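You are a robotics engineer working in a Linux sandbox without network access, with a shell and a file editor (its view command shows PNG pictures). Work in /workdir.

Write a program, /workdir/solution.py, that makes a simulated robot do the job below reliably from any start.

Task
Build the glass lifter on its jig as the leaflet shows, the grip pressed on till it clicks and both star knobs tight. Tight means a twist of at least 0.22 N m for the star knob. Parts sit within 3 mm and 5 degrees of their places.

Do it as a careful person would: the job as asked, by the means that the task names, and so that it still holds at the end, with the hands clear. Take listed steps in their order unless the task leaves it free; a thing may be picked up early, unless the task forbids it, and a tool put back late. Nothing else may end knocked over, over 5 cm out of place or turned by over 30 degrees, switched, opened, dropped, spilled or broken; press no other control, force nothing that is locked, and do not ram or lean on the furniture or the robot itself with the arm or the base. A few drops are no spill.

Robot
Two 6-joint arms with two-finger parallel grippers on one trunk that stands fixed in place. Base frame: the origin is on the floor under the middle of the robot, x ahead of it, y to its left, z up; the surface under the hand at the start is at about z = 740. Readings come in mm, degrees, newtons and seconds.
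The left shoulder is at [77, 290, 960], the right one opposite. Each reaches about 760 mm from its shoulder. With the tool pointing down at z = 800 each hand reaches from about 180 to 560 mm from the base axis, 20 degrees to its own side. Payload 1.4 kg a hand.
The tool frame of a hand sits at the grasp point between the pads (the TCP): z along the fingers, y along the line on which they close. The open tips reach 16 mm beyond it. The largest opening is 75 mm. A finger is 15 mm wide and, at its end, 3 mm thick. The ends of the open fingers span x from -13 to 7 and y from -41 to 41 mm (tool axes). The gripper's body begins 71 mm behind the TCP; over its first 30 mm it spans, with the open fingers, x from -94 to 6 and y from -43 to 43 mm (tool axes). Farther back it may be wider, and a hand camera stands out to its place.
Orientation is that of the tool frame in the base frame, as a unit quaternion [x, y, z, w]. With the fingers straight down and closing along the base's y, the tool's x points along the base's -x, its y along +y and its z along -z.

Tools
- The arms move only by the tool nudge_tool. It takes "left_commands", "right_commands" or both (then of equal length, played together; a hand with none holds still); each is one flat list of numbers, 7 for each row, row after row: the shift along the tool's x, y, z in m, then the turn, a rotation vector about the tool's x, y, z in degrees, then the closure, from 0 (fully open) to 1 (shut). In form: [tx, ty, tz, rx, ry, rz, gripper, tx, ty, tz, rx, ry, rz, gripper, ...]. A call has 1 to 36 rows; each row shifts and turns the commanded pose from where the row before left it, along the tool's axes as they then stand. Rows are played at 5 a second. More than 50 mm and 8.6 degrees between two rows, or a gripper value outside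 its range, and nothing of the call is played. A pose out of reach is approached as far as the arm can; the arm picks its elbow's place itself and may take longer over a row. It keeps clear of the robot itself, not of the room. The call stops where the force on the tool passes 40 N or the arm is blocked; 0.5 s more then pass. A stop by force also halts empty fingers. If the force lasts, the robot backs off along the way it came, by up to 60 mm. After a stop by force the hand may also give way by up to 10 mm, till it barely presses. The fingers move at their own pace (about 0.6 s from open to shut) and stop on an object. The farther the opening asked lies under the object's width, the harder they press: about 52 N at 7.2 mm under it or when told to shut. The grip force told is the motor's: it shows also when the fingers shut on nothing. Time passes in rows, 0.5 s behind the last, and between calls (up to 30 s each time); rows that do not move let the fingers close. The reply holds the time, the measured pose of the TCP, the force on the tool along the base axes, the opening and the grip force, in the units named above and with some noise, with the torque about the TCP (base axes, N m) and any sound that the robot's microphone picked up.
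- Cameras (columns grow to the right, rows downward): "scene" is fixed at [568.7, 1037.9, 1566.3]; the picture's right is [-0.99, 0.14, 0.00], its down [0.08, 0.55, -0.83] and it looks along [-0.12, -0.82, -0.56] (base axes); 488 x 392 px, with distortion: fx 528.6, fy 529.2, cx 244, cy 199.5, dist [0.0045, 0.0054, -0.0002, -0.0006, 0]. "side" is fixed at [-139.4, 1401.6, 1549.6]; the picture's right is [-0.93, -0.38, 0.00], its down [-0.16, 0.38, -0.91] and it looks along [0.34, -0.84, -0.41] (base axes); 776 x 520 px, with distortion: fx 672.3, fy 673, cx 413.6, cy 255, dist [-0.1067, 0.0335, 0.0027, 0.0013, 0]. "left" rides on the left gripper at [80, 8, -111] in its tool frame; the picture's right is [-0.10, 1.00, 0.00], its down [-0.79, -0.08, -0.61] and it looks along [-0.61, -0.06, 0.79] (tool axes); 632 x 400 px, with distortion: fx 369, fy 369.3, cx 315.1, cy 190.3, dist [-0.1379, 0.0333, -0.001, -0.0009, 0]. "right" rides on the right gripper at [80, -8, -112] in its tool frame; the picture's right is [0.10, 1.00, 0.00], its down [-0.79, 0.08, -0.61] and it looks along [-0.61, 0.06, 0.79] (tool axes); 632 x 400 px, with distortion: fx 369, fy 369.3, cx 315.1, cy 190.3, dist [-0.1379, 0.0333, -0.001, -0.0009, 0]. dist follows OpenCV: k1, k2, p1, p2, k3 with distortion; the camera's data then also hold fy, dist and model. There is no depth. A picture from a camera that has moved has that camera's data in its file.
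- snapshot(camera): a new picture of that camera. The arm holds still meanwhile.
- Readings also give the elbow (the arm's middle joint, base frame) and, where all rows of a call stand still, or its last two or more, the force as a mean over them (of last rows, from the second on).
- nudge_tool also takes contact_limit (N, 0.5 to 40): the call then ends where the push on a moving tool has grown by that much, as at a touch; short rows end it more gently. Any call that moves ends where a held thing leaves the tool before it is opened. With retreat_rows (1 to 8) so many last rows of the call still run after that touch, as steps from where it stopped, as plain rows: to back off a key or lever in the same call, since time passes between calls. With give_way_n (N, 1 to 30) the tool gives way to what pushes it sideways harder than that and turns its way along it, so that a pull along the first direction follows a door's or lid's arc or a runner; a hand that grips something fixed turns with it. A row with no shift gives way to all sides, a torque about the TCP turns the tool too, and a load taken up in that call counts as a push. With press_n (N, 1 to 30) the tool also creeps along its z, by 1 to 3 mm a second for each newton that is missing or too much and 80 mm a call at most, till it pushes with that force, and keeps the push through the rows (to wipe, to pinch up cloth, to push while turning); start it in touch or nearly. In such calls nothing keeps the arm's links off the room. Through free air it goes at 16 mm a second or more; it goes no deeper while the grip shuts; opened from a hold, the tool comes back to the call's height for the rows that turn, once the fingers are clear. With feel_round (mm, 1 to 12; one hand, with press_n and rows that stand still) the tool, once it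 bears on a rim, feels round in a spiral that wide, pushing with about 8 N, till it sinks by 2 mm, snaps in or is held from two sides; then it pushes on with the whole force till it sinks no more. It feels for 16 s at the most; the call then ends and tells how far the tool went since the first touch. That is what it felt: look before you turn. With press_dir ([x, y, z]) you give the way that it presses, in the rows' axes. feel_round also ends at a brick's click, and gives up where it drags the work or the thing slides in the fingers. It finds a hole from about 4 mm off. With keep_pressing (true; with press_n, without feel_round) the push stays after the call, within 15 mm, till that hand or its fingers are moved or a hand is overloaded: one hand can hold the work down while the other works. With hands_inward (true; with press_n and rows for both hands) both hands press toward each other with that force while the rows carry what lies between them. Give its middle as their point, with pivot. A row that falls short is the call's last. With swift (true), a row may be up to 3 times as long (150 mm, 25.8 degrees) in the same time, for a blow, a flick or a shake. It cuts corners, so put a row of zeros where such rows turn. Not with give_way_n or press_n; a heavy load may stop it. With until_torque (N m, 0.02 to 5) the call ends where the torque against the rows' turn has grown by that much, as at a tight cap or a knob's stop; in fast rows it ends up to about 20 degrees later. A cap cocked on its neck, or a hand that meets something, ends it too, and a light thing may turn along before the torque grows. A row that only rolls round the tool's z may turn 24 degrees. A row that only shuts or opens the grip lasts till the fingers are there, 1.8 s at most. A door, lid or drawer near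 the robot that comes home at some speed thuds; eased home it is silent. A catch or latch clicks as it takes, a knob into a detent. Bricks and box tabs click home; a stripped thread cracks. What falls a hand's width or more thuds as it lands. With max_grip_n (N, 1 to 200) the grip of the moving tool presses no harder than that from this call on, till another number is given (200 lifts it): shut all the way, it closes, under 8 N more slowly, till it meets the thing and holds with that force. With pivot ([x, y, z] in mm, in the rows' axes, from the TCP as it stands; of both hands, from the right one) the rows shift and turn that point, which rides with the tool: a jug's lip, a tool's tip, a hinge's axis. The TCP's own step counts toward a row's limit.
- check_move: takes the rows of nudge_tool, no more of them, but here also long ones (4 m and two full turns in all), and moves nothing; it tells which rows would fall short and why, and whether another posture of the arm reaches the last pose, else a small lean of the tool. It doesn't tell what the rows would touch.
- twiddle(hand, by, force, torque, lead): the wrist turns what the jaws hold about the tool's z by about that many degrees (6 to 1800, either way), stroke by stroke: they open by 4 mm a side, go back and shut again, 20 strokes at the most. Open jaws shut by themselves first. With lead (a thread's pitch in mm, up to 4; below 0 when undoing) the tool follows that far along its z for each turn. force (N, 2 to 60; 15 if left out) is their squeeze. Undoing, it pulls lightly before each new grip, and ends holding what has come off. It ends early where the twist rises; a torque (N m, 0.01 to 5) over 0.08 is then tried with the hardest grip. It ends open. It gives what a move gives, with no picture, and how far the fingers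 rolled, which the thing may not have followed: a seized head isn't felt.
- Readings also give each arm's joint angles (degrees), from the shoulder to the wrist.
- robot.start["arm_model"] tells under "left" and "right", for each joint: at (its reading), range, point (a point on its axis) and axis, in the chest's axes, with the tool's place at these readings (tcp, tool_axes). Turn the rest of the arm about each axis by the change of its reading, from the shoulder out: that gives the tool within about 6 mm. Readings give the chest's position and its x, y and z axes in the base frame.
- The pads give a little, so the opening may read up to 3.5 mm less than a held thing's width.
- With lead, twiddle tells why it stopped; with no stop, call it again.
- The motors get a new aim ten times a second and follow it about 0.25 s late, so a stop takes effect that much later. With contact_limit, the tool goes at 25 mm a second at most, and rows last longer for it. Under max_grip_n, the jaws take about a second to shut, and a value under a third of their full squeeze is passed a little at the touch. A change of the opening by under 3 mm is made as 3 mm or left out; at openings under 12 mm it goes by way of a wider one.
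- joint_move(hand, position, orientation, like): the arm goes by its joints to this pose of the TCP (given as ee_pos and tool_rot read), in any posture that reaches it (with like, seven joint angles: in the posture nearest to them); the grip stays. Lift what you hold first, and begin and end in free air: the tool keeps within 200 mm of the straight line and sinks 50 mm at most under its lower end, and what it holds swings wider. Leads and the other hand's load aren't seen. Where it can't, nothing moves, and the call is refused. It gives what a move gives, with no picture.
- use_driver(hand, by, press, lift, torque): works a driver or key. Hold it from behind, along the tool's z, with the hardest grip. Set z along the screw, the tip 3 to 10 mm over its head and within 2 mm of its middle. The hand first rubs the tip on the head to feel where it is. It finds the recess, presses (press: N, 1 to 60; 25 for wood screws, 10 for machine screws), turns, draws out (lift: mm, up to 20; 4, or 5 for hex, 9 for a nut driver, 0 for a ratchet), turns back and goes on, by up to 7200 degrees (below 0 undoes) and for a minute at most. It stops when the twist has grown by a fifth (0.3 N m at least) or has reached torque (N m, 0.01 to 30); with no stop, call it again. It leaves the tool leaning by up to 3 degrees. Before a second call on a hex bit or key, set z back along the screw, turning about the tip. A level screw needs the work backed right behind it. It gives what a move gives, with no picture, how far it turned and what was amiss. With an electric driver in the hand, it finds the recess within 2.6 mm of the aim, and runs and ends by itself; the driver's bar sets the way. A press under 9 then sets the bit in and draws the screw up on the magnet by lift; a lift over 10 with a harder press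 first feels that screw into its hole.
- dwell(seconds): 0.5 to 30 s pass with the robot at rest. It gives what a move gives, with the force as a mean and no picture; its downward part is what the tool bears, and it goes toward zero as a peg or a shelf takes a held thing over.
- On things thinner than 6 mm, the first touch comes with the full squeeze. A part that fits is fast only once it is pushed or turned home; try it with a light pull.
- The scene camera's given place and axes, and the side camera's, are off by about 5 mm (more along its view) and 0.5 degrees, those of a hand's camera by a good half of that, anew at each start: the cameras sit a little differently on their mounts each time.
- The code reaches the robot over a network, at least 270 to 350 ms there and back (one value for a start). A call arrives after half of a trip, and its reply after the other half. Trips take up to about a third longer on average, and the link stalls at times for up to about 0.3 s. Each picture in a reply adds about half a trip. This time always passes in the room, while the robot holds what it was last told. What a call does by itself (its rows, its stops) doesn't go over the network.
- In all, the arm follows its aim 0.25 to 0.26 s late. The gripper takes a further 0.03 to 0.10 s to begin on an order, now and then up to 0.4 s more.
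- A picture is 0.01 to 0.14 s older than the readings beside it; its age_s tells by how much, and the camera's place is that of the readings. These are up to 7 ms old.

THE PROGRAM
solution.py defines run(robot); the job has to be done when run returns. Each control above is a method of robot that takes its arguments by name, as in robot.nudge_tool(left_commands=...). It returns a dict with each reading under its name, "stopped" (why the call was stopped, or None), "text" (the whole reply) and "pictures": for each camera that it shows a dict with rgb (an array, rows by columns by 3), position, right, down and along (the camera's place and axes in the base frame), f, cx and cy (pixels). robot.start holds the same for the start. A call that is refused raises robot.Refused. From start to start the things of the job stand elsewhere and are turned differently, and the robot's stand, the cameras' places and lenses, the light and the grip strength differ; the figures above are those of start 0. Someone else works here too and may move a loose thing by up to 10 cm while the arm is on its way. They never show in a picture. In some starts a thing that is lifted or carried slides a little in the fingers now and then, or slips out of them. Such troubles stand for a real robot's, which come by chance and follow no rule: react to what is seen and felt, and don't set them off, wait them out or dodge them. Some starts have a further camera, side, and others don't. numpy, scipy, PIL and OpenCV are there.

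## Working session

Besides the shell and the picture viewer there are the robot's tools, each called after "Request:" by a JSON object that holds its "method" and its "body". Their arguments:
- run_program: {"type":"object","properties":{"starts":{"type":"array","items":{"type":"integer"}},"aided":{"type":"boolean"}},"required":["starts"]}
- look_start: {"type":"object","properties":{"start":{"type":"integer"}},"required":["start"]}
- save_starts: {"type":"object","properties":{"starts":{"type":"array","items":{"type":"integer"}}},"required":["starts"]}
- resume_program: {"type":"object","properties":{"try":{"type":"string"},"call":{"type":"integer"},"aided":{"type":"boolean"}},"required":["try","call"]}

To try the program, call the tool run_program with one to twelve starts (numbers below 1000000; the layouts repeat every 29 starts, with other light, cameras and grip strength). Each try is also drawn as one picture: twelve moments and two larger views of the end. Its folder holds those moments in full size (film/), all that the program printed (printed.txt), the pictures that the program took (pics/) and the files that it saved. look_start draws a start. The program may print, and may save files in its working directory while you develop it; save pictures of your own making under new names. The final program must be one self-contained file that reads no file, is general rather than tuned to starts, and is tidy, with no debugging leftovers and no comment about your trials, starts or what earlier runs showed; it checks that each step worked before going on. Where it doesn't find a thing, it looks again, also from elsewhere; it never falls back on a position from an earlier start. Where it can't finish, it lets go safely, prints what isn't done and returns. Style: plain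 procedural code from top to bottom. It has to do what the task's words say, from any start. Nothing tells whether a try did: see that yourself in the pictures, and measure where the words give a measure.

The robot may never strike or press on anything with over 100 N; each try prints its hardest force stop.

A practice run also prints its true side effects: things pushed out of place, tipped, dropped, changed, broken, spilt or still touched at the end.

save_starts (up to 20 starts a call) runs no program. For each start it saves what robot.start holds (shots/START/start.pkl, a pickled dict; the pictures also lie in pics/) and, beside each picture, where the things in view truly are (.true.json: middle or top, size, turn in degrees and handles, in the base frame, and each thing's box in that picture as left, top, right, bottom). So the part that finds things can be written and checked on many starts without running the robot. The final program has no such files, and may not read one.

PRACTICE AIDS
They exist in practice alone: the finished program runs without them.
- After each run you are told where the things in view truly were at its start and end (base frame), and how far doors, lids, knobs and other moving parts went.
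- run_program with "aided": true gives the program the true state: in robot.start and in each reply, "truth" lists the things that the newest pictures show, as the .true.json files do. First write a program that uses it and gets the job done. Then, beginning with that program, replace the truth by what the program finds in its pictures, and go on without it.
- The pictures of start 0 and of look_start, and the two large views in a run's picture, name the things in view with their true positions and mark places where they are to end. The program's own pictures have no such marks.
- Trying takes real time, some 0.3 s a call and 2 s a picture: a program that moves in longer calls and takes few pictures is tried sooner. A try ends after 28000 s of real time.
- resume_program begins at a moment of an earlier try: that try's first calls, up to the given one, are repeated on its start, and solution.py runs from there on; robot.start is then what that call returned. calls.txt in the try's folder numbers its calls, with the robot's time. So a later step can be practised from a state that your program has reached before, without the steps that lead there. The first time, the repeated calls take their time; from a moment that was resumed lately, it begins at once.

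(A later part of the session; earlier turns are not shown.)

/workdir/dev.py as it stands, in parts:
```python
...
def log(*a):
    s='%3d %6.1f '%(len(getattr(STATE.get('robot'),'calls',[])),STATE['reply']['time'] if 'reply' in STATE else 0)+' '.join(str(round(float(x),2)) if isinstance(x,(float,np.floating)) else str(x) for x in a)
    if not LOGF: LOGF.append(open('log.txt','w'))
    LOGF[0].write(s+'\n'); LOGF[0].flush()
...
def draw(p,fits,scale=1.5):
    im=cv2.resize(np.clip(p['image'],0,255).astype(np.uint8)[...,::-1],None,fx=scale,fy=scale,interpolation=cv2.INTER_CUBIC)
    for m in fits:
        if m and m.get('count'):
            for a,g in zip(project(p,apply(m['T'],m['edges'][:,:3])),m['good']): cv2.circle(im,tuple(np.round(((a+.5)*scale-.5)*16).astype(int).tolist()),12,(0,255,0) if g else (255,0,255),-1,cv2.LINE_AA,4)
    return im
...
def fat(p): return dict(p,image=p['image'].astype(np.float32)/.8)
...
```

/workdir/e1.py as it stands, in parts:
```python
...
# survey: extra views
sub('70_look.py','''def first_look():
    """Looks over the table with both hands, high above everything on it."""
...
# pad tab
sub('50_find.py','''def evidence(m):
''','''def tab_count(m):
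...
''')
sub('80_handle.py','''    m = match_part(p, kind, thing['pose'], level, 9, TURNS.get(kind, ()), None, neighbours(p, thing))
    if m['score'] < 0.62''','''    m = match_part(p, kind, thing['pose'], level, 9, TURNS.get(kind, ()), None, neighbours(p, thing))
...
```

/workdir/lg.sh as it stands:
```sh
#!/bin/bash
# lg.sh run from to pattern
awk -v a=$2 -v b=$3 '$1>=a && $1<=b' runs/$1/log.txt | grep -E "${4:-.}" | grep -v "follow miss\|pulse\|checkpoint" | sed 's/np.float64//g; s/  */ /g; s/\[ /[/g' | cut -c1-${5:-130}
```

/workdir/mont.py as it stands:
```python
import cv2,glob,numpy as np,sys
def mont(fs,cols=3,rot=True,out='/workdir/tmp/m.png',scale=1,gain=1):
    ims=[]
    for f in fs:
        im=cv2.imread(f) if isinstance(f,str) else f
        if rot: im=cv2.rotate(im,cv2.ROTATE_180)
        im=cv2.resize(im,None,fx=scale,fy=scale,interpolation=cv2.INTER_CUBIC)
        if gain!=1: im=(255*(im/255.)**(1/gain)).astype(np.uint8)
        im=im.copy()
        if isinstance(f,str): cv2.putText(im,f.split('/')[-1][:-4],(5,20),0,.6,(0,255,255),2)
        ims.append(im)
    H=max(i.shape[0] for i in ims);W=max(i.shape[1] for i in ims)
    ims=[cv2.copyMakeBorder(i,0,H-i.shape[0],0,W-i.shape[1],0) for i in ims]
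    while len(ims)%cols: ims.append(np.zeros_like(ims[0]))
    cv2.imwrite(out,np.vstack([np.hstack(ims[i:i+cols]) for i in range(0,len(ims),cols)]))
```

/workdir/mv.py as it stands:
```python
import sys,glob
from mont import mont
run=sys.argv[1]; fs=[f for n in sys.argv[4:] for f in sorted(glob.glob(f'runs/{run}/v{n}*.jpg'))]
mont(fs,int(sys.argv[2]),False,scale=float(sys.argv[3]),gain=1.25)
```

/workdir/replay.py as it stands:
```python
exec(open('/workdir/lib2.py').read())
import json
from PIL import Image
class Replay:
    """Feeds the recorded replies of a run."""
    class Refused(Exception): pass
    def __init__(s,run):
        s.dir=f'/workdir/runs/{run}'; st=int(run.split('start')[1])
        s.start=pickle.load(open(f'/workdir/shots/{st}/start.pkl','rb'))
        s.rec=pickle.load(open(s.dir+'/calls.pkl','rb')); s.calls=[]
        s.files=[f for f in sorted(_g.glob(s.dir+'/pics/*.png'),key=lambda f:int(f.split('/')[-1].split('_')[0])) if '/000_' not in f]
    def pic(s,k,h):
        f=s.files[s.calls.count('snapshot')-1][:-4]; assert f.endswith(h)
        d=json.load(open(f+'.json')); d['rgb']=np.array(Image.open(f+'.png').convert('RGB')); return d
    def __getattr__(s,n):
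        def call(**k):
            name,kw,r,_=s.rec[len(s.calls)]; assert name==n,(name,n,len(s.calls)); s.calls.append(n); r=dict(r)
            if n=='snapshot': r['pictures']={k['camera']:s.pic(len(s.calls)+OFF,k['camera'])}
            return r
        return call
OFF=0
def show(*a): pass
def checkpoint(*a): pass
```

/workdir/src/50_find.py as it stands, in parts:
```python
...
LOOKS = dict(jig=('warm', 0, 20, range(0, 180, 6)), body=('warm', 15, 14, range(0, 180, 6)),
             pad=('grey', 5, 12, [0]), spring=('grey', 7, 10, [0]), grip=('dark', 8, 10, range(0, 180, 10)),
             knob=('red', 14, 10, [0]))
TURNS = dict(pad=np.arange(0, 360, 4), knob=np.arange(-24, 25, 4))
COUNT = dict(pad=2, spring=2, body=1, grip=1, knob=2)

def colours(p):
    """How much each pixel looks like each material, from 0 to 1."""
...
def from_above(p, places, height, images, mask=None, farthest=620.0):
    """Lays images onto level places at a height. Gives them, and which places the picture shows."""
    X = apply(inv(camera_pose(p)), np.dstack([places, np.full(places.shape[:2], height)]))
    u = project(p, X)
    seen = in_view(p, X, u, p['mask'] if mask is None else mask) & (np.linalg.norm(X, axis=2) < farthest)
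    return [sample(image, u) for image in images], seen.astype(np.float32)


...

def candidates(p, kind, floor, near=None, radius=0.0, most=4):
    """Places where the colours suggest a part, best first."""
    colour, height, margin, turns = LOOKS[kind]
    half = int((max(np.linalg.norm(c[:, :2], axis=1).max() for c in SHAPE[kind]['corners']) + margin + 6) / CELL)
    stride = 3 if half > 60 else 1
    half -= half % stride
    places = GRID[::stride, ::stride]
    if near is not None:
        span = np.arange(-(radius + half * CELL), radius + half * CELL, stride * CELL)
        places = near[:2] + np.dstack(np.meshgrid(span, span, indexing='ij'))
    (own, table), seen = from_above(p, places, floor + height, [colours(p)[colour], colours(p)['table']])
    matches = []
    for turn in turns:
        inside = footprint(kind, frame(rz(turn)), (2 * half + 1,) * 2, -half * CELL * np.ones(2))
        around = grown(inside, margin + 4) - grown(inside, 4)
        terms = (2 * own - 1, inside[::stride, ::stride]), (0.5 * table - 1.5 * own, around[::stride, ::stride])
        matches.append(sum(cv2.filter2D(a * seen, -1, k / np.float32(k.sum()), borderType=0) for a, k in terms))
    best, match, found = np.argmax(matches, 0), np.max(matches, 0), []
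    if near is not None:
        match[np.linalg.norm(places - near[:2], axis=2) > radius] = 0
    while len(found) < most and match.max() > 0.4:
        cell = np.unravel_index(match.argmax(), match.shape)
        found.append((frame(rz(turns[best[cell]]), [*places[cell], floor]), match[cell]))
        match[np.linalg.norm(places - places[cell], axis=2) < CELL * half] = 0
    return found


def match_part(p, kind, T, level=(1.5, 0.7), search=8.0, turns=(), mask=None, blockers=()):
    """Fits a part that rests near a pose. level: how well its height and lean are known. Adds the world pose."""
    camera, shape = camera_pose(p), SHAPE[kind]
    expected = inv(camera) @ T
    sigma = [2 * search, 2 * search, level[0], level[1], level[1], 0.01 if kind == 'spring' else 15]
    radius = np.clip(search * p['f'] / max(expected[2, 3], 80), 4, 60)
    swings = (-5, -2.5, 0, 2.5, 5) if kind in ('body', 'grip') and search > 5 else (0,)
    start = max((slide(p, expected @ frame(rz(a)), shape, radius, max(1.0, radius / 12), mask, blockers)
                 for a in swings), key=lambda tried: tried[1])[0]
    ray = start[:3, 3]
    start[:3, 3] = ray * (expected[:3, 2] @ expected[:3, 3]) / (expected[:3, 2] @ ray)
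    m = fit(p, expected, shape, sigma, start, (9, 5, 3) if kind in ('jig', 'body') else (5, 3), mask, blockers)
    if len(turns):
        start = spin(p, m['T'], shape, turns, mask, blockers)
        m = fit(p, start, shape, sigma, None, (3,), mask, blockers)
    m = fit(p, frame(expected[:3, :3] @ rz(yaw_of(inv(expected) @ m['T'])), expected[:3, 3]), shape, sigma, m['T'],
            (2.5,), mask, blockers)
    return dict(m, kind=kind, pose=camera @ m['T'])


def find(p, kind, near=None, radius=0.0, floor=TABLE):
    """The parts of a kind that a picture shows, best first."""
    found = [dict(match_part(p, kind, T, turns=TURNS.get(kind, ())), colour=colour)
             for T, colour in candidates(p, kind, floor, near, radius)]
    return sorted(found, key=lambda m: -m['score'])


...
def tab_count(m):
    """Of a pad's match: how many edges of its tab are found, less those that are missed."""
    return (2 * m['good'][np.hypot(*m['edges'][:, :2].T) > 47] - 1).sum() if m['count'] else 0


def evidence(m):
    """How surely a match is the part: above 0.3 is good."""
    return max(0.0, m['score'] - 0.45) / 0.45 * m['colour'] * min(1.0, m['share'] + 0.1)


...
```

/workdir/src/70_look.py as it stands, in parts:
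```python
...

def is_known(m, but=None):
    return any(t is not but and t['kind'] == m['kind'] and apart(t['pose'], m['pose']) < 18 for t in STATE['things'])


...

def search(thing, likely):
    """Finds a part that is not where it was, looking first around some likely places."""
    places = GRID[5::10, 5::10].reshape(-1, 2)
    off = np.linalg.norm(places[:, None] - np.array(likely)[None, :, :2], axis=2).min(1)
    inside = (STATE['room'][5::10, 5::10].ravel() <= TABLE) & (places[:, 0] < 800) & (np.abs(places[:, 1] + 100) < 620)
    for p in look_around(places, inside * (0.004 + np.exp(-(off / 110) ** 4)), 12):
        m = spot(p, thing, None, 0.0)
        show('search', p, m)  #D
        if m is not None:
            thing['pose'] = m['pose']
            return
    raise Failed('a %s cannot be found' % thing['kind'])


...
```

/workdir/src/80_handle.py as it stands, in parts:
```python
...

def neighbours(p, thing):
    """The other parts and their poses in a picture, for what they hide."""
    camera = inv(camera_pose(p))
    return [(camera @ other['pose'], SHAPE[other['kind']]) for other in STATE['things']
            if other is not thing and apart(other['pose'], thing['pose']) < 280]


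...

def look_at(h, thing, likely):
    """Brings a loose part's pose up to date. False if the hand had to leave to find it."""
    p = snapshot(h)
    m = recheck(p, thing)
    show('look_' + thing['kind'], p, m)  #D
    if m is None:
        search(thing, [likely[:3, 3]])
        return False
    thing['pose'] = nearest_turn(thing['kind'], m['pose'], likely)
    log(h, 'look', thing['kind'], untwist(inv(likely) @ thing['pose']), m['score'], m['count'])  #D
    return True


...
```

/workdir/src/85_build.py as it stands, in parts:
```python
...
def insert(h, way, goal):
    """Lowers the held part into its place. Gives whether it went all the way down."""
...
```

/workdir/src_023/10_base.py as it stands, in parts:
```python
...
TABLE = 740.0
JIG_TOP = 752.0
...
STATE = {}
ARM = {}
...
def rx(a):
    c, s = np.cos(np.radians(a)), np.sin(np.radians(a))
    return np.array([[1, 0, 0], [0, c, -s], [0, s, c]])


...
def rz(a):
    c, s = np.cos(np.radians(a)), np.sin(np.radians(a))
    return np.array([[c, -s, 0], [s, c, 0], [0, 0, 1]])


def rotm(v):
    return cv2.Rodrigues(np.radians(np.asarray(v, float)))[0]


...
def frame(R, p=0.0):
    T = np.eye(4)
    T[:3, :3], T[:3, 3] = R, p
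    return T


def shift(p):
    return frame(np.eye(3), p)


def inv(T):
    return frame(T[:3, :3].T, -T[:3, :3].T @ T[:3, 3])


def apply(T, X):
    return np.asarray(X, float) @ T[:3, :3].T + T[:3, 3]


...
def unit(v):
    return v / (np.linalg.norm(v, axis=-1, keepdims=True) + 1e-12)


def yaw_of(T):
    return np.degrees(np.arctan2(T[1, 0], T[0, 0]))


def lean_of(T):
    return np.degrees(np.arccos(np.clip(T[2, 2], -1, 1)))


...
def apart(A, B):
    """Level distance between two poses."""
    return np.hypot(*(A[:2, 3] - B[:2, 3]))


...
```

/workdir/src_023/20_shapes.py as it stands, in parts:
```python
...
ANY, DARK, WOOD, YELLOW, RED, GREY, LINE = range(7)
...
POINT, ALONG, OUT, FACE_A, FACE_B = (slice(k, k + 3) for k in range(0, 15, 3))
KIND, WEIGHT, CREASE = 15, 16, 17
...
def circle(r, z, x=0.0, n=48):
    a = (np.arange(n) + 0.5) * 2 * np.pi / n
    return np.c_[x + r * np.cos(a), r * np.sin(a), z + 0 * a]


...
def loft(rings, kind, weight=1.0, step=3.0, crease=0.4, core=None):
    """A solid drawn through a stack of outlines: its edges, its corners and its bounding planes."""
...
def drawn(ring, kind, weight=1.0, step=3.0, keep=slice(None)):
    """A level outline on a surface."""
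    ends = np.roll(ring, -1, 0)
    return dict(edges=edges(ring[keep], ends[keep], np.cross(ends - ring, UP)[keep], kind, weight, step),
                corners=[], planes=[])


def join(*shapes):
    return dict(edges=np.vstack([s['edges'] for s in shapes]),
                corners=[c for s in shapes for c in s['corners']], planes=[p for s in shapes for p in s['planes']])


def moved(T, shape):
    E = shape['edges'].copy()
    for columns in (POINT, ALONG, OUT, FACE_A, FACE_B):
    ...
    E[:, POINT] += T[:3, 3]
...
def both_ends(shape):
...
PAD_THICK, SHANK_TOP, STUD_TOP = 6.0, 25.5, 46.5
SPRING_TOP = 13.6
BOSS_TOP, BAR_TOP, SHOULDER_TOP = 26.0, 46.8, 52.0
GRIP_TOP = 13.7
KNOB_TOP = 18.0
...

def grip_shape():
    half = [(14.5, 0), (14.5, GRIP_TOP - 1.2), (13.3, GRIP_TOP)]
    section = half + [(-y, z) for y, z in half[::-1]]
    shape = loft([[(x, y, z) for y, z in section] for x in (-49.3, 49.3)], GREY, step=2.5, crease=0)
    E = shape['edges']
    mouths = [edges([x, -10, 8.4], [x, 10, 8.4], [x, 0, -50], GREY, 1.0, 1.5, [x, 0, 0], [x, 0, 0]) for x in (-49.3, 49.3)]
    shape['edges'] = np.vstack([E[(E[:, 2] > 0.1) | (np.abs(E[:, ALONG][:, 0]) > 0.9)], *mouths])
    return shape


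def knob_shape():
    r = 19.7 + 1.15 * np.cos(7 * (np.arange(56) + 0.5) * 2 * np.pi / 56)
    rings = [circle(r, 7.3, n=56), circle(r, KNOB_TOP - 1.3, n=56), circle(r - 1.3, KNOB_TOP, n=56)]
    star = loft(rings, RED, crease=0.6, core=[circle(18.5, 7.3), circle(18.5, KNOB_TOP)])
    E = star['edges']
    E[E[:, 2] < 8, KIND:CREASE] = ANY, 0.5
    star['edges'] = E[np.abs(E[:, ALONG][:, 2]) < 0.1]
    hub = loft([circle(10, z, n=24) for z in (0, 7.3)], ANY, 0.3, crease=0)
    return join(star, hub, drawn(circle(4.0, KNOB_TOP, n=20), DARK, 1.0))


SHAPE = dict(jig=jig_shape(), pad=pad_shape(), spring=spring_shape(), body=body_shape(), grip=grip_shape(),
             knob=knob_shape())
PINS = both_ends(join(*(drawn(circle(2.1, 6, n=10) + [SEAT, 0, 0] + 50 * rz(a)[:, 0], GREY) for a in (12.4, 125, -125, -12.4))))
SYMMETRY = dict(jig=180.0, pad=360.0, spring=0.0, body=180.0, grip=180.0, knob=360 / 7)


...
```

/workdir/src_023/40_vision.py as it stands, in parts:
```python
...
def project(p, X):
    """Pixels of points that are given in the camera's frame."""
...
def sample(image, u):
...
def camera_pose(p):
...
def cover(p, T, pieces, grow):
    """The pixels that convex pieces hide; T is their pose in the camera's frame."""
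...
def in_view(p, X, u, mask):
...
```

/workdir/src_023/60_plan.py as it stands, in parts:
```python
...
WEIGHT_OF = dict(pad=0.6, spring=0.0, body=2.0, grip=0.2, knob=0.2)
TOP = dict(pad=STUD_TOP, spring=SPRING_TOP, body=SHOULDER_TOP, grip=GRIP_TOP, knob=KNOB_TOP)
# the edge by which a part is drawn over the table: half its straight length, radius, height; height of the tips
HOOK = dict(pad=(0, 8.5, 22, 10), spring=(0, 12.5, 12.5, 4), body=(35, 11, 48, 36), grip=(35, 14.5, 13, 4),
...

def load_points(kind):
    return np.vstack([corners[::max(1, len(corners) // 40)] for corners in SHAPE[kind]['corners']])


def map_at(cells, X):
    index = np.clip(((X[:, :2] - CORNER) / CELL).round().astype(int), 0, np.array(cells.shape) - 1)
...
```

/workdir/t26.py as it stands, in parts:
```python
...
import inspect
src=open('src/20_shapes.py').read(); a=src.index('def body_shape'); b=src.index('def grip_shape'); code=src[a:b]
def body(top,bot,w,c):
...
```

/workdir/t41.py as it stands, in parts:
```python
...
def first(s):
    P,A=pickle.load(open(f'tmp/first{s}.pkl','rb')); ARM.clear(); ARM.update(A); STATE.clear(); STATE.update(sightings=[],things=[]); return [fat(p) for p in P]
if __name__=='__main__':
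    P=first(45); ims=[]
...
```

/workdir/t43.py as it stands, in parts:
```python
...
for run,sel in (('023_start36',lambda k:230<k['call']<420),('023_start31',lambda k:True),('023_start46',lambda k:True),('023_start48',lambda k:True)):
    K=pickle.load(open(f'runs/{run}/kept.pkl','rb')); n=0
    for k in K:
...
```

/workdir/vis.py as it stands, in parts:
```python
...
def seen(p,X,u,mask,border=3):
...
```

View /workdir/tmp/m.png

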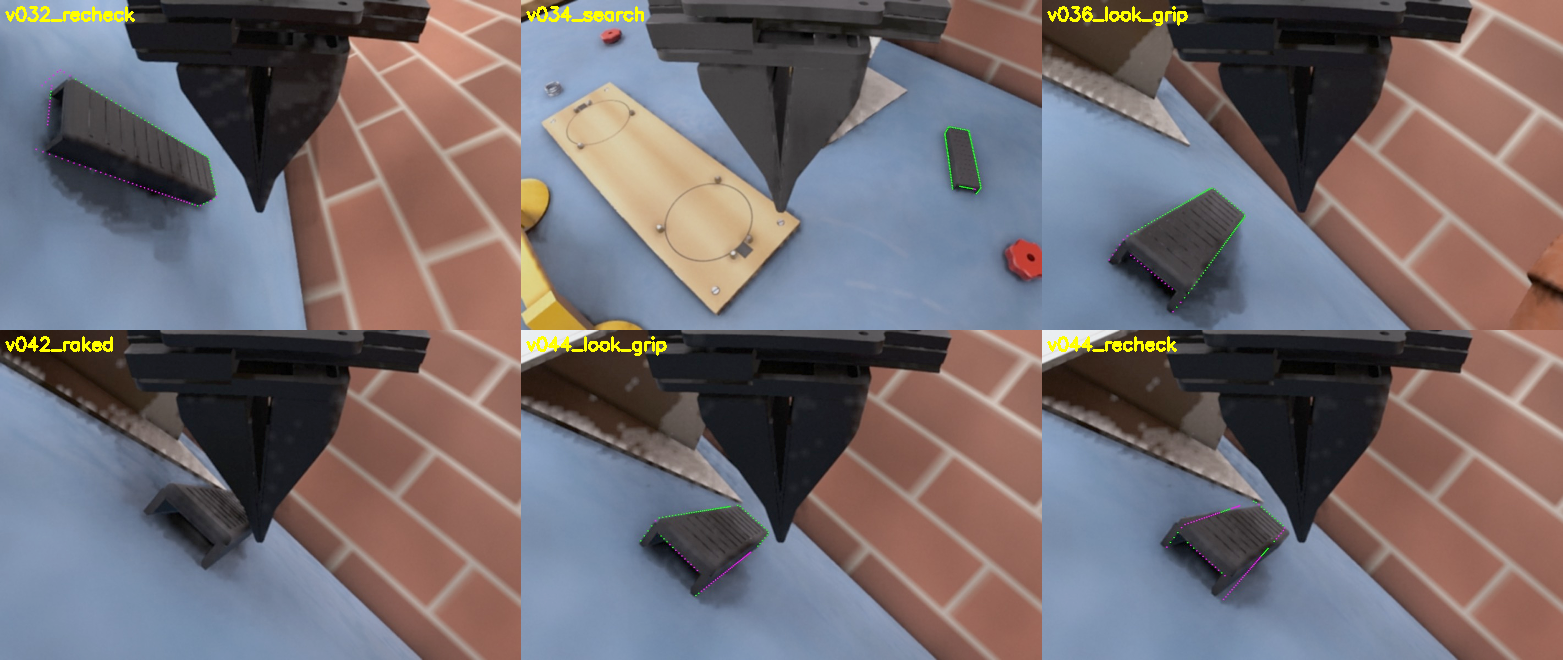

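```bash
cd /workdir; ./lg.sh 026_start76 160 730 "plan|placed|pressed|gauge|slip|recheck|rake" 110 | awk 'NR<=62' | cut -d' ' -f1,3- | cut -c1-85
```

```text
164 left pressed [1.09 -2.19 1.35 -0.07 -0.19 -0.32] [-1.3, 0.7, 1.6]
167 spring placed [-1.5 0.8 0.2 0. 0. -0. ] 0.71 59
167 plan spring -1 1.22 right 23.0 False
191 right pressed [2.02 -0.09 1.51 0.18 -0.19 0.16] [-2.0, -0.6, 1.8]
194 spring placed [-2. -0.9 -0. -0.1 -0.1 -0. ] 0.68 55
194 plan body 0 0.88 right 8.0 False
222 right pressed [4.07 0.13 -3.77 -0.02 -0.3 -0.23] [-0.1, 1.2, 2.3]
226 body placed [0.1 0.7 -1. 0.1 -0.2 0.3] 0.92 405
226 plan grip 0 2.5 right 16.0 False
255 right pressed [3.81 -1.59 -7.91 0.24 -0.43 0.11] [2.1, 0.5, 4.9]
269 right pressed [0.44 0.39 -1.75 0.22 0.06 0.2 ] [1.4, 0.2, 2.9]
273 grip placed [0.8 1.8 5.6 -2.9 3. -2.4] 0.63 71
273 plan grip 0 0.97 right 8.0 False
294 right pressed [1.16 -0.83 -1.48 0.24 -0.07 -0.17] [0.2, -0.8, 3.2]
298 grip placed [0.1 1. 4.6 -3.1 4.1 -3.2] 0.59 67
298 plan grip 0 0.98 right 8.0 False
335 right pressed [0.89 0.15 1.01 0.12 -0.35 -0.03] [0.1, 0.6, 0.3]
339 grip placed [0.3 1.5 5.7 -3. 3.6 -2.8] 0.56 63
339 plan grip 0 0.97 right 8.0 False
364 right pressed [0.5 -0.68 -1.97 0.09 0.04 -0.01] [1.4, 0.4, 2.0]
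368 grip placed [0.4 1.3 5.6 -3.2 4.2 -3.3] 0.57 64
368 plan grip 0 0.97 right 8.0 False
391 right pressed [1.01 -0.74 0.13 0.21 -0.25 0.16] [-0.5, 0.4, 1.1]
395 grip placed [0.5 1.1 5. -3.4 4. -3.2] 0.58 65
395 plan grip 0 0.97 right 8.0 False
418 right pressed [0.65 -0.26 -0.03 0.06 -0.21 -0.01] [-0.4, 0.1, -0.2]
422 grip placed [-0.6 -1.1 1.8 -7.5 3.3 -2.3] 0.87 95
422 plan grip 0 0.98 right 8.0 False
448 right pressed [0.69 -0.64 -0.96 0.09 -0.01 -0.08] [0.8, 0.4, 1.8]
452 grip placed [0.1 0.8 3.7 -3.1 3.5 -2.8] 0.62 70
452 plan grip 0 0.97 right 8.0 False
476 right pressed [0. 1.1 -5.08 0.35 0.22 0.18] [-2.2, -0.6, 2.0]
491 right pressed [0.6 -0.03 -4.73 0.28 -0.19 0.04] [-1.5, -0.6, 4.4]
509 right pressed [0.63 0.76 -8.14 -0.41 -0.54 0.17] [-2.3, -1.4, 2.6]
525 right pressed [-6.24 -4.42 -13.98 -1.35 1.31 0.02] [-0.7, -0.9, 2.6]
546 right pressed [-1.36 -0.85 -3.77 -0.24 0.35 -0.04] [-2.7, -1.3, 4.7]
550 grip placed [0.2 0.9 4. -3.1 3.6 -3. ] 0.6 68
550 plan grip 0 0.99 right 8.0 False
573 right pressed [0.9 -0.16 -0.74 0.01 -0.22 -0.15] [0.0, 0.5, 0.6]
577 grip placed [-0.5 -0.5 1.3 -5. 3.2 -2.6] 0.69 78
577 plan grip 0 0.97 right 8.0 False
607 right pressed [0.77 1.55 0.43 0.37 -0.12 -0.05] [1.3, 0.0, 2.7]
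611 grip placed [-0.2 -0.9 0.9 -5.3 2.3 -1.9] 0.74 83
611 plan grip 0 0.97 right 8.0 False
640 right pressed [1.86 1.11 -5.21 0.58 -0.31 0.12] [-1.9, -0.5, 1.6]
662 right pressed [1.56 -0.45 0.15 0.18 -0.33 -0.08] [-1.4, 0.2, 1.5]
666 grip placed [-0.5 -1.3 0.6 -5. 0.6 -0.5] 0.94 103
666 plan grip 0 0.97 right 8.0 False
688 right pressed [0.62 -0.58 -0.95 0.02 0.03 -0.06] [-0.3, 0.6, 2.2]
692 grip placed [-0.2 -1.4 -0.5 -2.7 -0.2 -0.2] 1.0 106
706 plan knob 1 2.62 left 23.0 False
727 left pressed [1.86 -2.15 -5.35 -0.14 -0.16 0.07] [0.0, -0.1, 2.3]
727 left gauge -0.15 [-0.59 -0.53 -0.61]
```

```bash
cd /workdir; ./lg.sh 026_start58 150 172 "plan|found|slip|recheck|rake|look" 110; ls runs/026_start58 | grep "^v1[56]"; rm -f tmp/m.png; python mv.py 026_start58 2 0.6 16
```

```text
153 403.3 right look spring [13.09 4.32 0.54 -0.32 -0.34 0. ] 0.93 91
153 403.3 plan spring 1 2.85 right 29.0 False
155 408.2 right look spring [-0.89 1.99 0.13 0.27 -0.21 -0. ] 0.88 85
157 411.5 right look spring [-0.6 0.95 1.68 0.43 -0.19 -0. ] 0.92 89
164 430.4 ## slipped spring 0.0 [602.19 -168.34 785.49] [497.55 75.52 830.53]
169 440.5 ## found [400.67 62.4 740.75] 0.07
169 440.5 plan spring 1 inf None None False
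169 440.5 rake spring inf None None None
v151_raked.jpg
v153_look_spring.jpg
v155_look_spring.jpg
v157_look_spring.jpg
v162_held.jpg
v165_slip.jpg
v169_search.jpg
```

```bash
cd /workdir; rm -f tmp/m.png; python - <<'EOF'
import cv2,numpy as np,glob
def g(run,n,box,s):
    f=sorted(glob.glob(f'runs/{run}/v{n}*.jpg'))[-1]; im=cv2.imread(f); x0,y0,x1,y1=box
    return cv2.resize(im[y0:y1,x0:x1],(470,235),interpolation=cv2.INTER_AREA)
b=(324,290,624,440)
row1=[g('026_start76',n,b,1) for n in ('273_pl','422_pl','692_pl')]
row2=[g('026_start58',n,(0,60,948,534),1) for n in ('162','165','169')]
cv2.imwrite('tmp/m.png',np.vstack([np.hstack(row1),np.hstack(row2)]))
EOF
```

```text
(no output)
```

View /workdir/tmp/m.png

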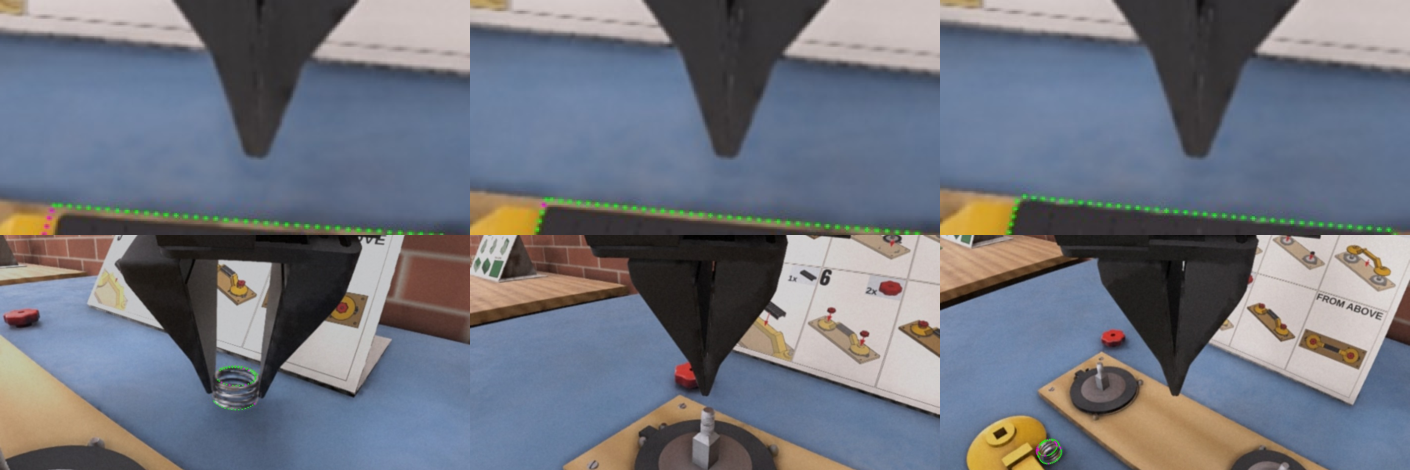

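```bash
cd /workdir; cp -r src src_026; cat > e2.py <<'EOF'
import sys; sys.path.insert(0,'/workdir'); from ed import *
cut('20_shapes.py','def grip_shape():','def knob_shape():','''def grip_shape():
    def drawn_out(section):
        return loft([[(x, y, z) for y, z in section] for x in (-49.3, 49.3)], GREY, step=2.5, crease=0)

    half = [(0, 8.4), (11.2, 8.4), (11.2, 0), (14.5, 0), (14.5, GRIP_TOP - 1.2), (13.3, GRIP_TOP)]
    back = drawn_out([(14.5, 8.4), *half[4:], *((-y, z) for y, z in half[:3:-1]), (-14.5, 8.4)])
    wall = drawn_out([(11.2, 10), *half[2:4], (14.5, 10)])
    return dict(join(back, both_ends(wall)), edges=drawn_out(half[1:] + [(-y, z) for y, z in half[:0:-1]])['edges'])


''')
cut('20_shapes.py','def knob_shape():','SHAPE = dict(','''def knob_shape(upright=True):
    r = 19.7 + 1.15 * np.cos(7 * (np.arange(56) + 0.5) * 2 * np.pi / 56)
    rings = [circle(r, 7.3, n=56), circle(r, KNOB_TOP - 1.3, n=56), circle(r - 1.3, KNOB_TOP, n=56)]
    star = loft(rings, RED, crease=0.6, core=[circle(18.5, 7.3), circle(18.5, KNOB_TOP)])
    E = star['edges']
    E[(E[:, 2] < 8) & upright, KIND:CREASE] = ANY, 0.5
    star['edges'] = E[np.abs(E[:, ALONG][:, 2]) < 0.1]
    hub = loft([circle(10, z, n=24) for z in (0, 7.3)], ANY, 0.3 if upright else 1.0, crease=0)
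    holes = [drawn(circle(4.0, z, n=20), DARK) for z in ((KNOB_TOP,) if upright else (0, KNOB_TOP))]
    return join(star, hub, *holes)


''')
sub('20_shapes.py','''SYMMETRY = dict(jig=180.0, pad=360.0, spring=0.0, body=180.0, grip=180.0, knob=360 / 7)
''','''# a part that has fallen over counts as a kind of its own; these are the poses of the upright parts in them
LYING = {'spring tipped': frame(rx(90), [0, 6.8, 12.45]),
         'grip tipped': frame(rx(90), [0, 6.85, 14.5]), 'grip flipped': frame(rx(180), [0, 0, GRIP_TOP]),
         'knob tipped': frame(rx(90) @ rz(-90 / 7), [0, 12.6, 19.2]), 'knob flipped': frame(rx(180), [0, 0, KNOB_TOP])}
SHAPE.update({kind: moved(T, knob_shape(False) if 'knob' in kind else SHAPE[kind.split()[0]]) for kind, T in LYING.items()})
SYMMETRY = {'jig': 180.0, 'pad': 360.0, 'spring': 0.0, 'body': 180.0, 'grip': 180.0, 'knob': 360 / 7,
            'spring tipped': 180.0, 'grip tipped': 360.0, 'grip flipped': 180.0, 'knob tipped': 360.0, 'knob flipped': 360 / 7}
TOP = {kind: max(corners[:, 2].max() for corners in shape['corners']) for kind, shape in SHAPE.items()}


def family(kind):
    return kind.split()[0]


def load_points(kind):
    return np.vstack([corners[::max(1, len(corners) // 40)] for corners in SHAPE[kind]['corners']])
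''')
sub('60_plan.py','''TOP = dict(pad=STUD_TOP, spring=SPRING_TOP, body=SHOULDER_TOP, grip=GRIP_TOP, knob=KNOB_TOP)
''','','''def load_points(kind):
    return np.vstack([corners[::max(1, len(corners) // 40)] for corners in SHAPE[kind]['corners']])


''','')
EOF
python e2.py; cat lib2.py | head; cat > t46.py <<'EOF'
exec(open('replay.py').read())
import glob
new=SHAPE['grip']; ns={}
exec(open('src_026/10_base.py').read()+open('src_026/20_shapes.py').read(),ns); old=ns['SHAPE']['grip']
def load(k):
    h=k['p']['hand']; ARM[h]=k['arm']; STATE.update(things=k['things'],jig=k['jig']); return h,fat(k['p'])
def profile(p,m):
    x,y=np.meshgrid(np.arange(-42,43,2.),np.arange(-11,11.1,1.))
    X=apply(m['T'],np.dstack([x,y,0*x+GRIP_TOP])); u=project(p,X); seen=in_view(p,X,u,p['mask']).all(0)
    if seen.sum()<6: return np.nan
    v=np.log(np.median(sample(p['image'],u).mean(2)[:,seen],1)+4)
    return v.max()-v.min()
R=[]
for d in sorted(glob.glob('runs/02[36]_start*')):
    if '023_start45' in d: continue
    K=pickle.load(open(d+'/kept.pkl','rb'))
    for k in K:
        if k['name']=='look_grip' and k['T'][0] is not None:
            h,p=load(k); P=camera_pose(p)@k['T'][0]
            if P[2,3]>760 or ('026_start69' in d and k['call']>170): continue
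            ray=P[:3,3]-camera_pose(p)[:3,3]
            T=frame(rz(yaw_of(P)),P[:3,3]+ray*(740.5-P[2,3])/ray[2]); r=[]
            for sh in (old,new):
                SHAPE['grip']=sh; m=match_part(p,'grip',T,(1.2,.8),9); r+=[m['score'],m['pose'][2,3]-740]
            fl='023_start36' in d and k['call']>273
            R.append([fl,*r,profile(p,m)])
            if fl or m['score']<.8 or R[-1][-1]>.25: print(d[5:],k['call'],np.array(R[-1]))
R=np.array(R); U=R[R[:,0]==0]; print(np.nanpercentile(U,[0,10,50,90,100],axis=0))
EOF
python t46.py
```

```text
exec(open('lib.py').read())
from truth import truth
import os
LOGF.append(open('tmp/log.txt','w'))
def load(s,run='009'):
    P,A=pickle.load(open(f'runs/{run}_start{s}/survey.pkl','rb')); ARM.update(A); STATE.clear(); STATE.update(sightings=[])
    return [fat(p) for p in P]
NAME=dict(pad='suction pad',spring='coil spring',body='lifter body',grip='handle grip',knob='star knob')
def tparts(s,kind):
    out=[]
023_start29 32 [ 0.    0.79 -0.27  0.78 -0.25  0.09]
023_start29 43 [0.   0.78 0.17 0.75 0.19 0.07]
023_start36 279 [1.   0.95 4.32 0.95 4.32 0.6 ]
023_start36 281 [1.   0.83 4.62 0.83 4.62 0.7 ]
023_start36 301 [1.   0.92 2.95 0.92 2.95 0.46]
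023_start36 303 [1.   0.94 3.61 0.94 3.61 0.48]
023_start36 305 [1.   0.95 5.02 0.95 5.02 0.49]
023_start36 401 [1.   0.83 3.28 0.83 3.28 0.48]
023_start36 403 [1.   0.94 3.67 0.94 3.67 0.46]
023_start36 405 [1.   0.95 4.61 0.95 4.61 0.48]
023_start36 419 [1.   0.95 3.7  0.95 3.7  0.45]
023_start36 421 [1.   0.83 4.77 0.83 4.77 0.49]
023_start36 573 [1.   0.82 3.37 0.82 3.37 0.48]
023_start36 575 [1.   0.94 3.49 0.94 3.49 0.48]
023_start36 577 [1.   0.98 5.   0.98 5.   0.48]
023_start36 593 [1.   0.94 3.74 0.94 3.74 0.48]
023_start36 595 [1.   0.9  4.44 0.9  4.44 0.48]
023_start36 631 [1.   0.85 3.13 0.85 3.13 0.47]
023_start36 633 [1.   0.94 3.84 0.94 3.84 0.48]
023_start36 635 [1.   0.85 4.94 0.85 4.94 0.5 ]
023_start36 742 [1.   0.82 3.48 0.82 3.48 0.49]
023_start36 744 [1.   0.94 3.54 0.94 3.54 0.49]
023_start36 746 [1.   0.9  4.91 0.9  4.91 0.45]
023_start36 844 [1.   0.83 3.3  0.83 3.3  0.46]
023_start36 846 [1.   0.94 3.52 0.94 3.52 0.48]
023_start36 848 [1.   0.96 4.51 0.96 4.51 0.47]
026_start58 39 [0.   0.8  0.37 0.78 0.35 0.04]
026_start61 201 [0.   0.7  0.1  0.7  0.1  0.07]
026_start74 44 [ 0.    0.42 -1.52  0.42 -1.44  0.15]
[[ 0.    0.42 -3.05  0.42 -3.98  0.02]
 [ 0.    0.82 -0.68  0.82 -0.68  0.04]
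 [ 0.    0.98  0.96  0.97  0.98  0.07]
 [ 0.    1.    2.37  1.    2.3   0.14]
 [ 0.    1.    4.22  1.    3.9   0.17]]
```

```bash
cd /workdir; cat > e3.py <<'EOF'
import sys; sys.path.insert(0,'/workdir'); from ed import *
sub('50_find.py','''TURNS = dict(pad=np.arange(0, 360, 4), knob=np.arange(-24, 25, 4))
''','''TURNS = {'pad': np.arange(0, 360, 4), 'knob': np.arange(-24, 25, 4), 'knob flipped': np.arange(-24, 25, 4)}
''',
'''    swings = (-5, -2.5, 0, 2.5, 5) if kind in ('body', 'grip') and search > 5 else (0,)
''','''    swings = (-5, -2.5, 0, 2.5, 5) if family(kind) in ('body', 'grip') and search > 5 else (0,)
''',
'''def candidates(p, kind, floor, near=None, radius=0.0, most=4):
    """Places where the colours suggest a part, best first."""
''','''def ground_and(p, colour):
    """How much each pixel looks like a colour, and like the ground; once the jig is known, its wood is ground."""
    maps = colours(p)
    if 'room' not in STATE:
        return maps[colour], maps['table']
    wood = maps['wood'] * cover(p, inv(camera_pose(p)) @ STATE['jig'], SHAPE['jig']['corners'], 2)
    return maps[colour] - wood * (colour == 'warm'), maps['table'] + wood


def candidates(p, kind, floor, near=None, radius=0.0, most=4, least=0.4):
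    """Places where the colours suggest a part, best first."""
''',
'''from_above(p, places, floor + height, [colours(p)[colour], colours(p)['table']])''','''from_above(p, places, floor + height, ground_and(p, colour))''',
'''match.max() > 0.4:''','''match.max() > least:''',
'''def find(p, kind, near=None, radius=0.0, floor=TABLE):
    """The parts of a kind that a picture shows, best first."""
    found = [dict(match_part(p, kind, T, turns=TURNS.get(kind, ())), colour=colour)
             for T, colour in candidates(p, kind, floor, near, radius)]
    return sorted(found, key=lambda m: -m['score'])
''','''def find(p, kind):
    """The upright parts of a kind that a picture shows on the table."""
    return [dict(match_part(p, kind, T, turns=TURNS.get(kind, ())), colour=colour) for T, colour in candidates(p, kind, TABLE)]
''')
open('src/55_fallen.py','w').write('''# ------------------------------------------------------------------ finding a part again

# the turns to try for each way in which a part can lie, from the turn that its colours suggest
WAYS = {'spring tipped': range(0, 180, 20), 'grip tipped': (0, 180), 'knob flipped': (0,), 'knob tipped': range(0, 360, 20)}
LEANS = [lean * rz(way)[:, 0] for lean in (9, 18) for way in range(0, 360, 60)]
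FLAT, ANYHOW = (0.8, 0.7), (3.0, 3.0)


def on_jig(T):
    x, y, _ = np.abs(apply(inv(STATE['jig']), T[:3, 3]))
    return x < 195 and y < 60


def floor_under(T):
    return JIG_TOP if on_jig(T) else TABLE


def neighbours(p, thing, T=None):
    """The other parts around a part, with their poses in a picture, for what they hide."""
    camera, T = inv(camera_pose(p)), thing['pose'] if T is None else T
    return [(camera @ other['pose'], SHAPE[other['kind']]) for other in STATE['things']
            if other is not thing and apart(other['pose'], T) < 280]


def is_hollow(p, m):
    """Whether a grip shows its channel: across it, the brightness then varies much more than on its back."""
    x, y = np.meshgrid(np.arange(-42.0, 43, 2), np.arange(-11.0, 12))
    X = apply(m['T'], np.dstack([x, y, 0 * x + GRIP_TOP]))
    u = project(p, X)
    seen = in_view(p, X, u, p['mask']).all(0)
    if seen.sum() < 6:
        return m['kind'] == 'grip flipped'
    return np.ptp(np.log(np.median(sample(p['image'], u).mean(2)[:, seen], 1) + 4)) > 0.3


def likeness(p, m, others):
    """How well a match's outline encloses the part's colour, where no other part shows."""
    pieces, own = SHAPE[m['kind']]['corners'], ground_and(p, LOOKS[family(m['kind'])][0])[0]
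    inside, free = cover(p, m['T'], pieces, 0) > 0, p['mask'] == 0
    around = (cover(p, m['T'], pieces, int(6 * p['f'] / max(m['T'][2, 3], 100)) + 2) > 0) & ~inside
    for pose, shape in others:
        around &= cover(p, pose, shape['corners'], 2) == 0
    return own[inside & free].sum() / ((inside & free).sum() + 20) - own[around & free].sum() / ((around & free).sum() + 20)


def judge(p, thing, kind, T, level, search=9.0):
    """Fits a loose part that lies in a given way, and rates the match: above 0.3 is good."""
    others = neighbours(p, thing, T)
    m = match_part(p, kind, T, level, search, TURNS.get(kind, ()), None, others)
    if kind == 'pad' and search:
        kept = match_part(p, kind, T, level, search, np.arange(-40, 41, 4), None, others)
        m = m if tab_count(m) > max(0, tab_count(kept) + 3) else kept
    if m['count'] < 20:
        return dict(m, merit=0.0)
    if kind in ('grip', 'grip flipped'):
        m['kind'] = 'grip flipped' if is_hollow(p, m) else 'grip'
    m['colour'] = np.clip(0.25 + likeness(p, m, others), 0, 1.2)
    usual = (m['kind'] in COUNT or m['kind'] == 'grip flipped') + (level is FLAT)
    return dict(m, merit=evidence(m) * (0.75, 0.88, 1.0)[usual])


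def resting(kind, R, floor, eye, middle):
    """The pose of a part that is turned as R and rests on a floor, with its middle in line with a point from the eye."""
    points = load_points(kind) @ R.T
    centre = (points.min(0) + points.max(0)) / 2
    height = floor + centre[2] - points[:, 2].min()
    return frame(R, eye + (middle - eye) * (height - eye[2]) / (middle[2] - eye[2]) - centre)


def ways_to_lie(kind, T, eye):
    """Where an upright part seems to stand, it may also lie on its side or back, or lean or lie on something."""
    R, floor, middle = T[:3, :3], T[2, 3], apply(T, [0, 0, LOOKS[kind][1]])
    yield kind, T, FLAT
    for other, turns in WAYS.items():
        for turn in turns if family(other) == kind else ():
            yield other, resting(other, R @ rz(turn), floor, eye, middle), FLAT
    for lean in [np.zeros(3), *LEANS]:
        leaning = resting(kind, R @ rotm(lean), floor + PAD_THICK * (not lean.any()), eye, middle)
        yield kind, shift([*(T[:2, 3] - leaning[:2, 3]) * (kind in ('pad', 'body')), 0]) @ leaning, ANYHOW


def spot(p, thing, near, radius):
    """The best match of a loose part in a picture, on the table or on the jig, however it lies; or None."""
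    kind, eye, best = family(thing['kind']), camera_pose(p)[:3, 3], dict(merit=0.0)
    known = [t['pose'] for t in STATE['things'] if t is not thing and family(t['kind']) == kind]
    for floor in (TABLE, JIG_TOP):
        for T, _ in candidates(p, kind, floor, near, radius, 3, 0.25):
            if floor_under(T) != floor or any(apart(T, other) < 18 for other in known):
                continue
            for lying, pose, level in ways_to_lie(kind, T, eye):
                m = judge(p, thing, lying, pose, level)
                if m['merit'] > best['merit'] and all(apart(m['pose'], other) > 18 for other in known):
                    best = m
                    if m['score'] > 0.92 and m['merit'] > 0.75 and lying == kind and level is FLAT:
                        return m
    return best if best['merit'] > 0.3 else None


def recheck(p, thing):
    """Fits a loose part where it should lie, or else nearby. Gives the match or None."""
    kind, T, level = thing['kind'], thing['pose'], ANYHOW
    if lean_of(T) < 3.5 and abs(T[2, 3] - floor_under(T)) < 4.5:
        T, level = frame(rz(yaw_of(T)), [*T[:2, 3], floor_under(T)]), FLAT
    m = judge(p, thing, kind, T, level)
    if m['score'] < 0.85 or m['count'] < 25 or kind not in COUNT:
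        ray = unit(T[:3, 3] - camera_pose(p)[:3, 3])
        others = [judge(p, thing, kind, shift(depth * ray) @ T @ frame(rz(turn)), level, 5.0)
                  for depth, turn in ((-6, 0), (6, 0), (0, 0), (0, -12), (0, 12))]
        m = max([m, *others], key=lambda tried: tried['merit'])
    if m['score'] < 0.8 or m['count'] < 25 or kind not in COUNT:
        log('recheck poor', kind, m['score'], m['count'], m['merit'])  #D
        anew = spot(p, thing, T[:3, 3], 130)
        good = m['score'] > 0.62 and m['count'] >= 25
        m = m if good and (anew is None or anew['merit'] < m['merit'] + 0.08) else anew
    return m
''')
cut('70_look.py','def is_known(','def search(','')
cut('80_handle.py','def neighbours(','def look_at(','')
sub('70_look.py',"""            thing['pose'] = m['pose']
            return
""","""            thing.update(kind=m['kind'], pose=m['pose'])
            return
""")
EOF
python e3.py; sed -i "s/if kind == 'pad' and search:/if kind == 'pad':/" src/55_fallen.py; cat lib.py | head -5; cat > t47.py <<'EOF'
exec(open('replay.py').read())
import glob,sys,time
def load(k):
    h=k['p']['hand']; ARM[h]=k['arm']; STATE.update(things=k['things'],jig=k['jig'],room=0); return h,fat(k['p'])
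def case(run,kind,lo,hi,idx=None,names=('search','look_')):
    K=pickle.load(open(f'runs/{run}/kept.pkl','rb')); out=[]
    for k in K:
        if lo<=k['call']<=hi and k['name'].startswith(names):
            h,p=load(k); c=[t for t in k['things'] if t['kind']==kind and 'mounted' not in t]; th=c[idx or 0]
            t0=time.time(); m=spot(p,th,None,0)
            print(run,k['call'],k['name'],m and (m['kind'],m['pose'][:3,3].round(),round(lean_of(m['pose'])),round(yaw_of(m['pose'])),round(m['score'],2),round(float(m['colour']),2),round(m['merit'],2)),round(time.time()-t0,1))
            if m:
                u=project(p,m['T'][:3,3]); im=draw(p,[m],2); r=int(np.clip(2*369/m['T'][2,3]*(170 if kind=='body' else 65 if kind in('grip','pad') else 35),40,400))
                im=cv2.getRectSubPix(im,(2*r,2*r),tuple(2*u)); im=cv2.rotate(cv2.resize(im,(190,190)),cv2.ROTATE_180)
                cv2.putText(im,f"{k['call']} {m['kind']}",(2,14),0,.45,(0,255,255),1); out.append(im)
    return out
def sheet(ims,cols=8):
    ims=ims+[0*ims[0]]*(-len(ims)%cols); cv2.imwrite('tmp/m.png',np.vstack([np.hstack(ims[i:i+cols]) for i in range(0,len(ims),cols)]))
if __name__=='__main__':
    ims=case('026_start58','spring',166,170)+case('026_start69','grip',176,206)+case('023_start59','knob',495,535)+case('023_start36','grip',273,281)+case('023_start45','pad',272,290)
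    sheet(ims)
EOF
rm -f tmp/m.png; python t47.py 2>&1 | sed 's/array//; s/np.float64//g' | cut -c1-140
```

```text
import glob as _g
for _f in sorted(_g.glob('/workdir/src/*.py'))+['/workdir/dev.py']: exec(compile(open(_f).read(),_f,'exec'))
import sys; sys.path.insert(0,'/workdir')
from mont import mont
from plot import plot,grid
026_start58 169 search ('spring tipped', ([400.,  58., 740.]), 0, -8, 0.8, 0.83, (0.58)) 1.7
026_start69 177 look_grip ('grip tipped', ([ 582., -327.,  740.]), 0, 58, 0.9, 1.07, (0.94)) 7.0
026_start69 179 search ('grip tipped', ([ 581., -328.,  739.]), 1, 58, 0.9, 1.15, (1.02)) 2.6
026_start69 181 look_grip ('grip tipped', ([ 581., -328.,  739.]), 2, -122, 0.89, 1.16, (1.01)) 3.3
026_start69 192 look_grip ('grip tipped', ([ 502., -440.,  739.]), 1, 62, 0.85, 1.19, (0.93)) 6.9
026_start69 194 look_grip ('grip tipped', ([ 501., -437.,  740.]), 0, 62, 0.92, 0.93, (0.86)) 4.3
026_start69 196 search ('grip tipped', ([ 503., -438.,  739.]), 1, 62, 0.9, 1.16, (1.02)) 2.4
026_start69 198 search ('grip tipped', ([ 501., -437.,  740.]), 0, 62, 0.93, 1.17, (1.09)) 2.6
026_start69 200 search ('grip tipped', ([ 504., -437.,  739.]), 1, 62, 0.86, 1.13, (0.92)) 5.2
026_start69 203 search None 3.5
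026_start69 206 search ('grip tipped', ([ 502., -439.,  739.]), 0, 62, 0.9, 1.15, (1.02)) 3.1
023_start59 497 look_knob ('knob flipped', ([431., 194., 740.]), 0, 8, 0.76, 1.09, (0.67)) 3.4
023_start59 499 look_knob ('knob flipped', ([432., 193., 739.]), 1, 8, 0.75, 1.12, (0.66)) 2.5
023_start59 501 search ('knob flipped', ([433., 196., 740.]), 1, 9, 0.91, 1.06, (0.95)) 3.6
023_start59 503 look_knob ('knob flipped', ([432., 192., 739.]), 0, 8, 0.69, 1.11, (0.52)) 2.4
023_start59 505 search ('knob flipped', ([432., 196., 740.]), 1, 9, 0.9, 1.07, (0.94)) 3.4
023_start59 507 look_knob ('knob flipped', ([432., 192., 739.]), 1, 8, 0.75, 1.12, (0.66)) 2.5
023_start59 509 search ('knob flipped', ([432., 196., 740.]), 1, 10, 0.91, 1.07, (0.96)) 3.4
023_start59 511 look_knob ('knob flipped', ([432., 192., 740.]), 0, 8, 0.79, 1.13, (0.76)) 2.4
023_start59 513 search ('knob flipped', ([432., 195., 740.]), 1, 9, 0.89, 1.07, (0.93)) 3.1
023_start59 515 look_knob ('knob flipped', ([432., 193., 739.]), 1, 8, 0.8, 1.12, (0.77)) 1.7
023_start59 517 search ('knob flipped', ([432., 197., 740.]), 1, 9, 0.91, 1.06, (0.95)) 3.4
023_start59 519 look_knob ('knob flipped', ([432., 193., 740.]), 1, 7, 0.81, 1.14, (0.79)) 1.9
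023_start59 521 search ('knob flipped', ([432., 197., 740.]), 1, 9, 0.89, 1.06, (0.92)) 2.6
023_start59 523 look_knob ('knob flipped', ([432., 193., 740.]), 1, 8, 0.82, 1.12, (0.81)) 1.8
023_start59 525 search ('knob flipped', ([432., 195., 740.]), 1, 9, 0.91, 1.05, (0.94)) 2.3
023_start59 527 look_knob ('knob flipped', ([432., 194., 739.]), 1, 8, 0.83, 1.1, (0.81)) 2.5
023_start59 529 search ('knob flipped', ([432., 196., 740.]), 1, 9, 0.89, 1.06, (0.92)) 2.4
023_start59 531 look_knob ('knob flipped', ([432., 192., 740.]), 1, 8, 0.75, 1.12, (0.66)) 1.7
023_start59 533 search ('knob flipped', ([432., 196., 740.]), 1, 9, 0.89, 1.05, (0.91)) 3.1
023_start59 535 look_knob ('knob flipped', ([432., 192., 739.]), 1, 8, 0.8, 1.11, (0.77)) 2.3
023_start36 277 search ('grip flipped', ([ 478., -321.,  740.]), 0, 66, 0.84, 1.14, (0.99)) 7.5
023_start36 279 look_grip ('grip flipped', ([ 477., -325.,  747.]), 4, 65, 0.97, 1.17, (1.09)) 7.2
023_start36 281 look_grip ('grip flipped', ([ 479., -319.,  742.]), 0, 66, 0.84, 1.15, (0.99)) 5.8
023_start45 272 look_pad ('pad', ([450., 263., 748.]), 14, -29, 0.96, 1.15, (1.07)) 5.5
023_start45 274 search ('pad', ([457., 248., 750.]), 15, -42, 0.76, 1.08, (0.66)) 3.5
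023_start45 276 search ('pad', ([456., 255., 761.]), 15, -179, 0.91, 1.17, (1.05)) 5.7
023_start45 278 search ('pad', ([459., 251., 745.]), 14, -59, 0.84, 1.03, (0.79)) 8.1
023_start45 281 search None 0.2
023_start45 284 search ('pad', ([454., 272., 747.]), 11, -179, 0.95, 1.17, (0.56)) 10.3
023_start45 287 search None 4.0
023_start45 289 search None 7.9
```

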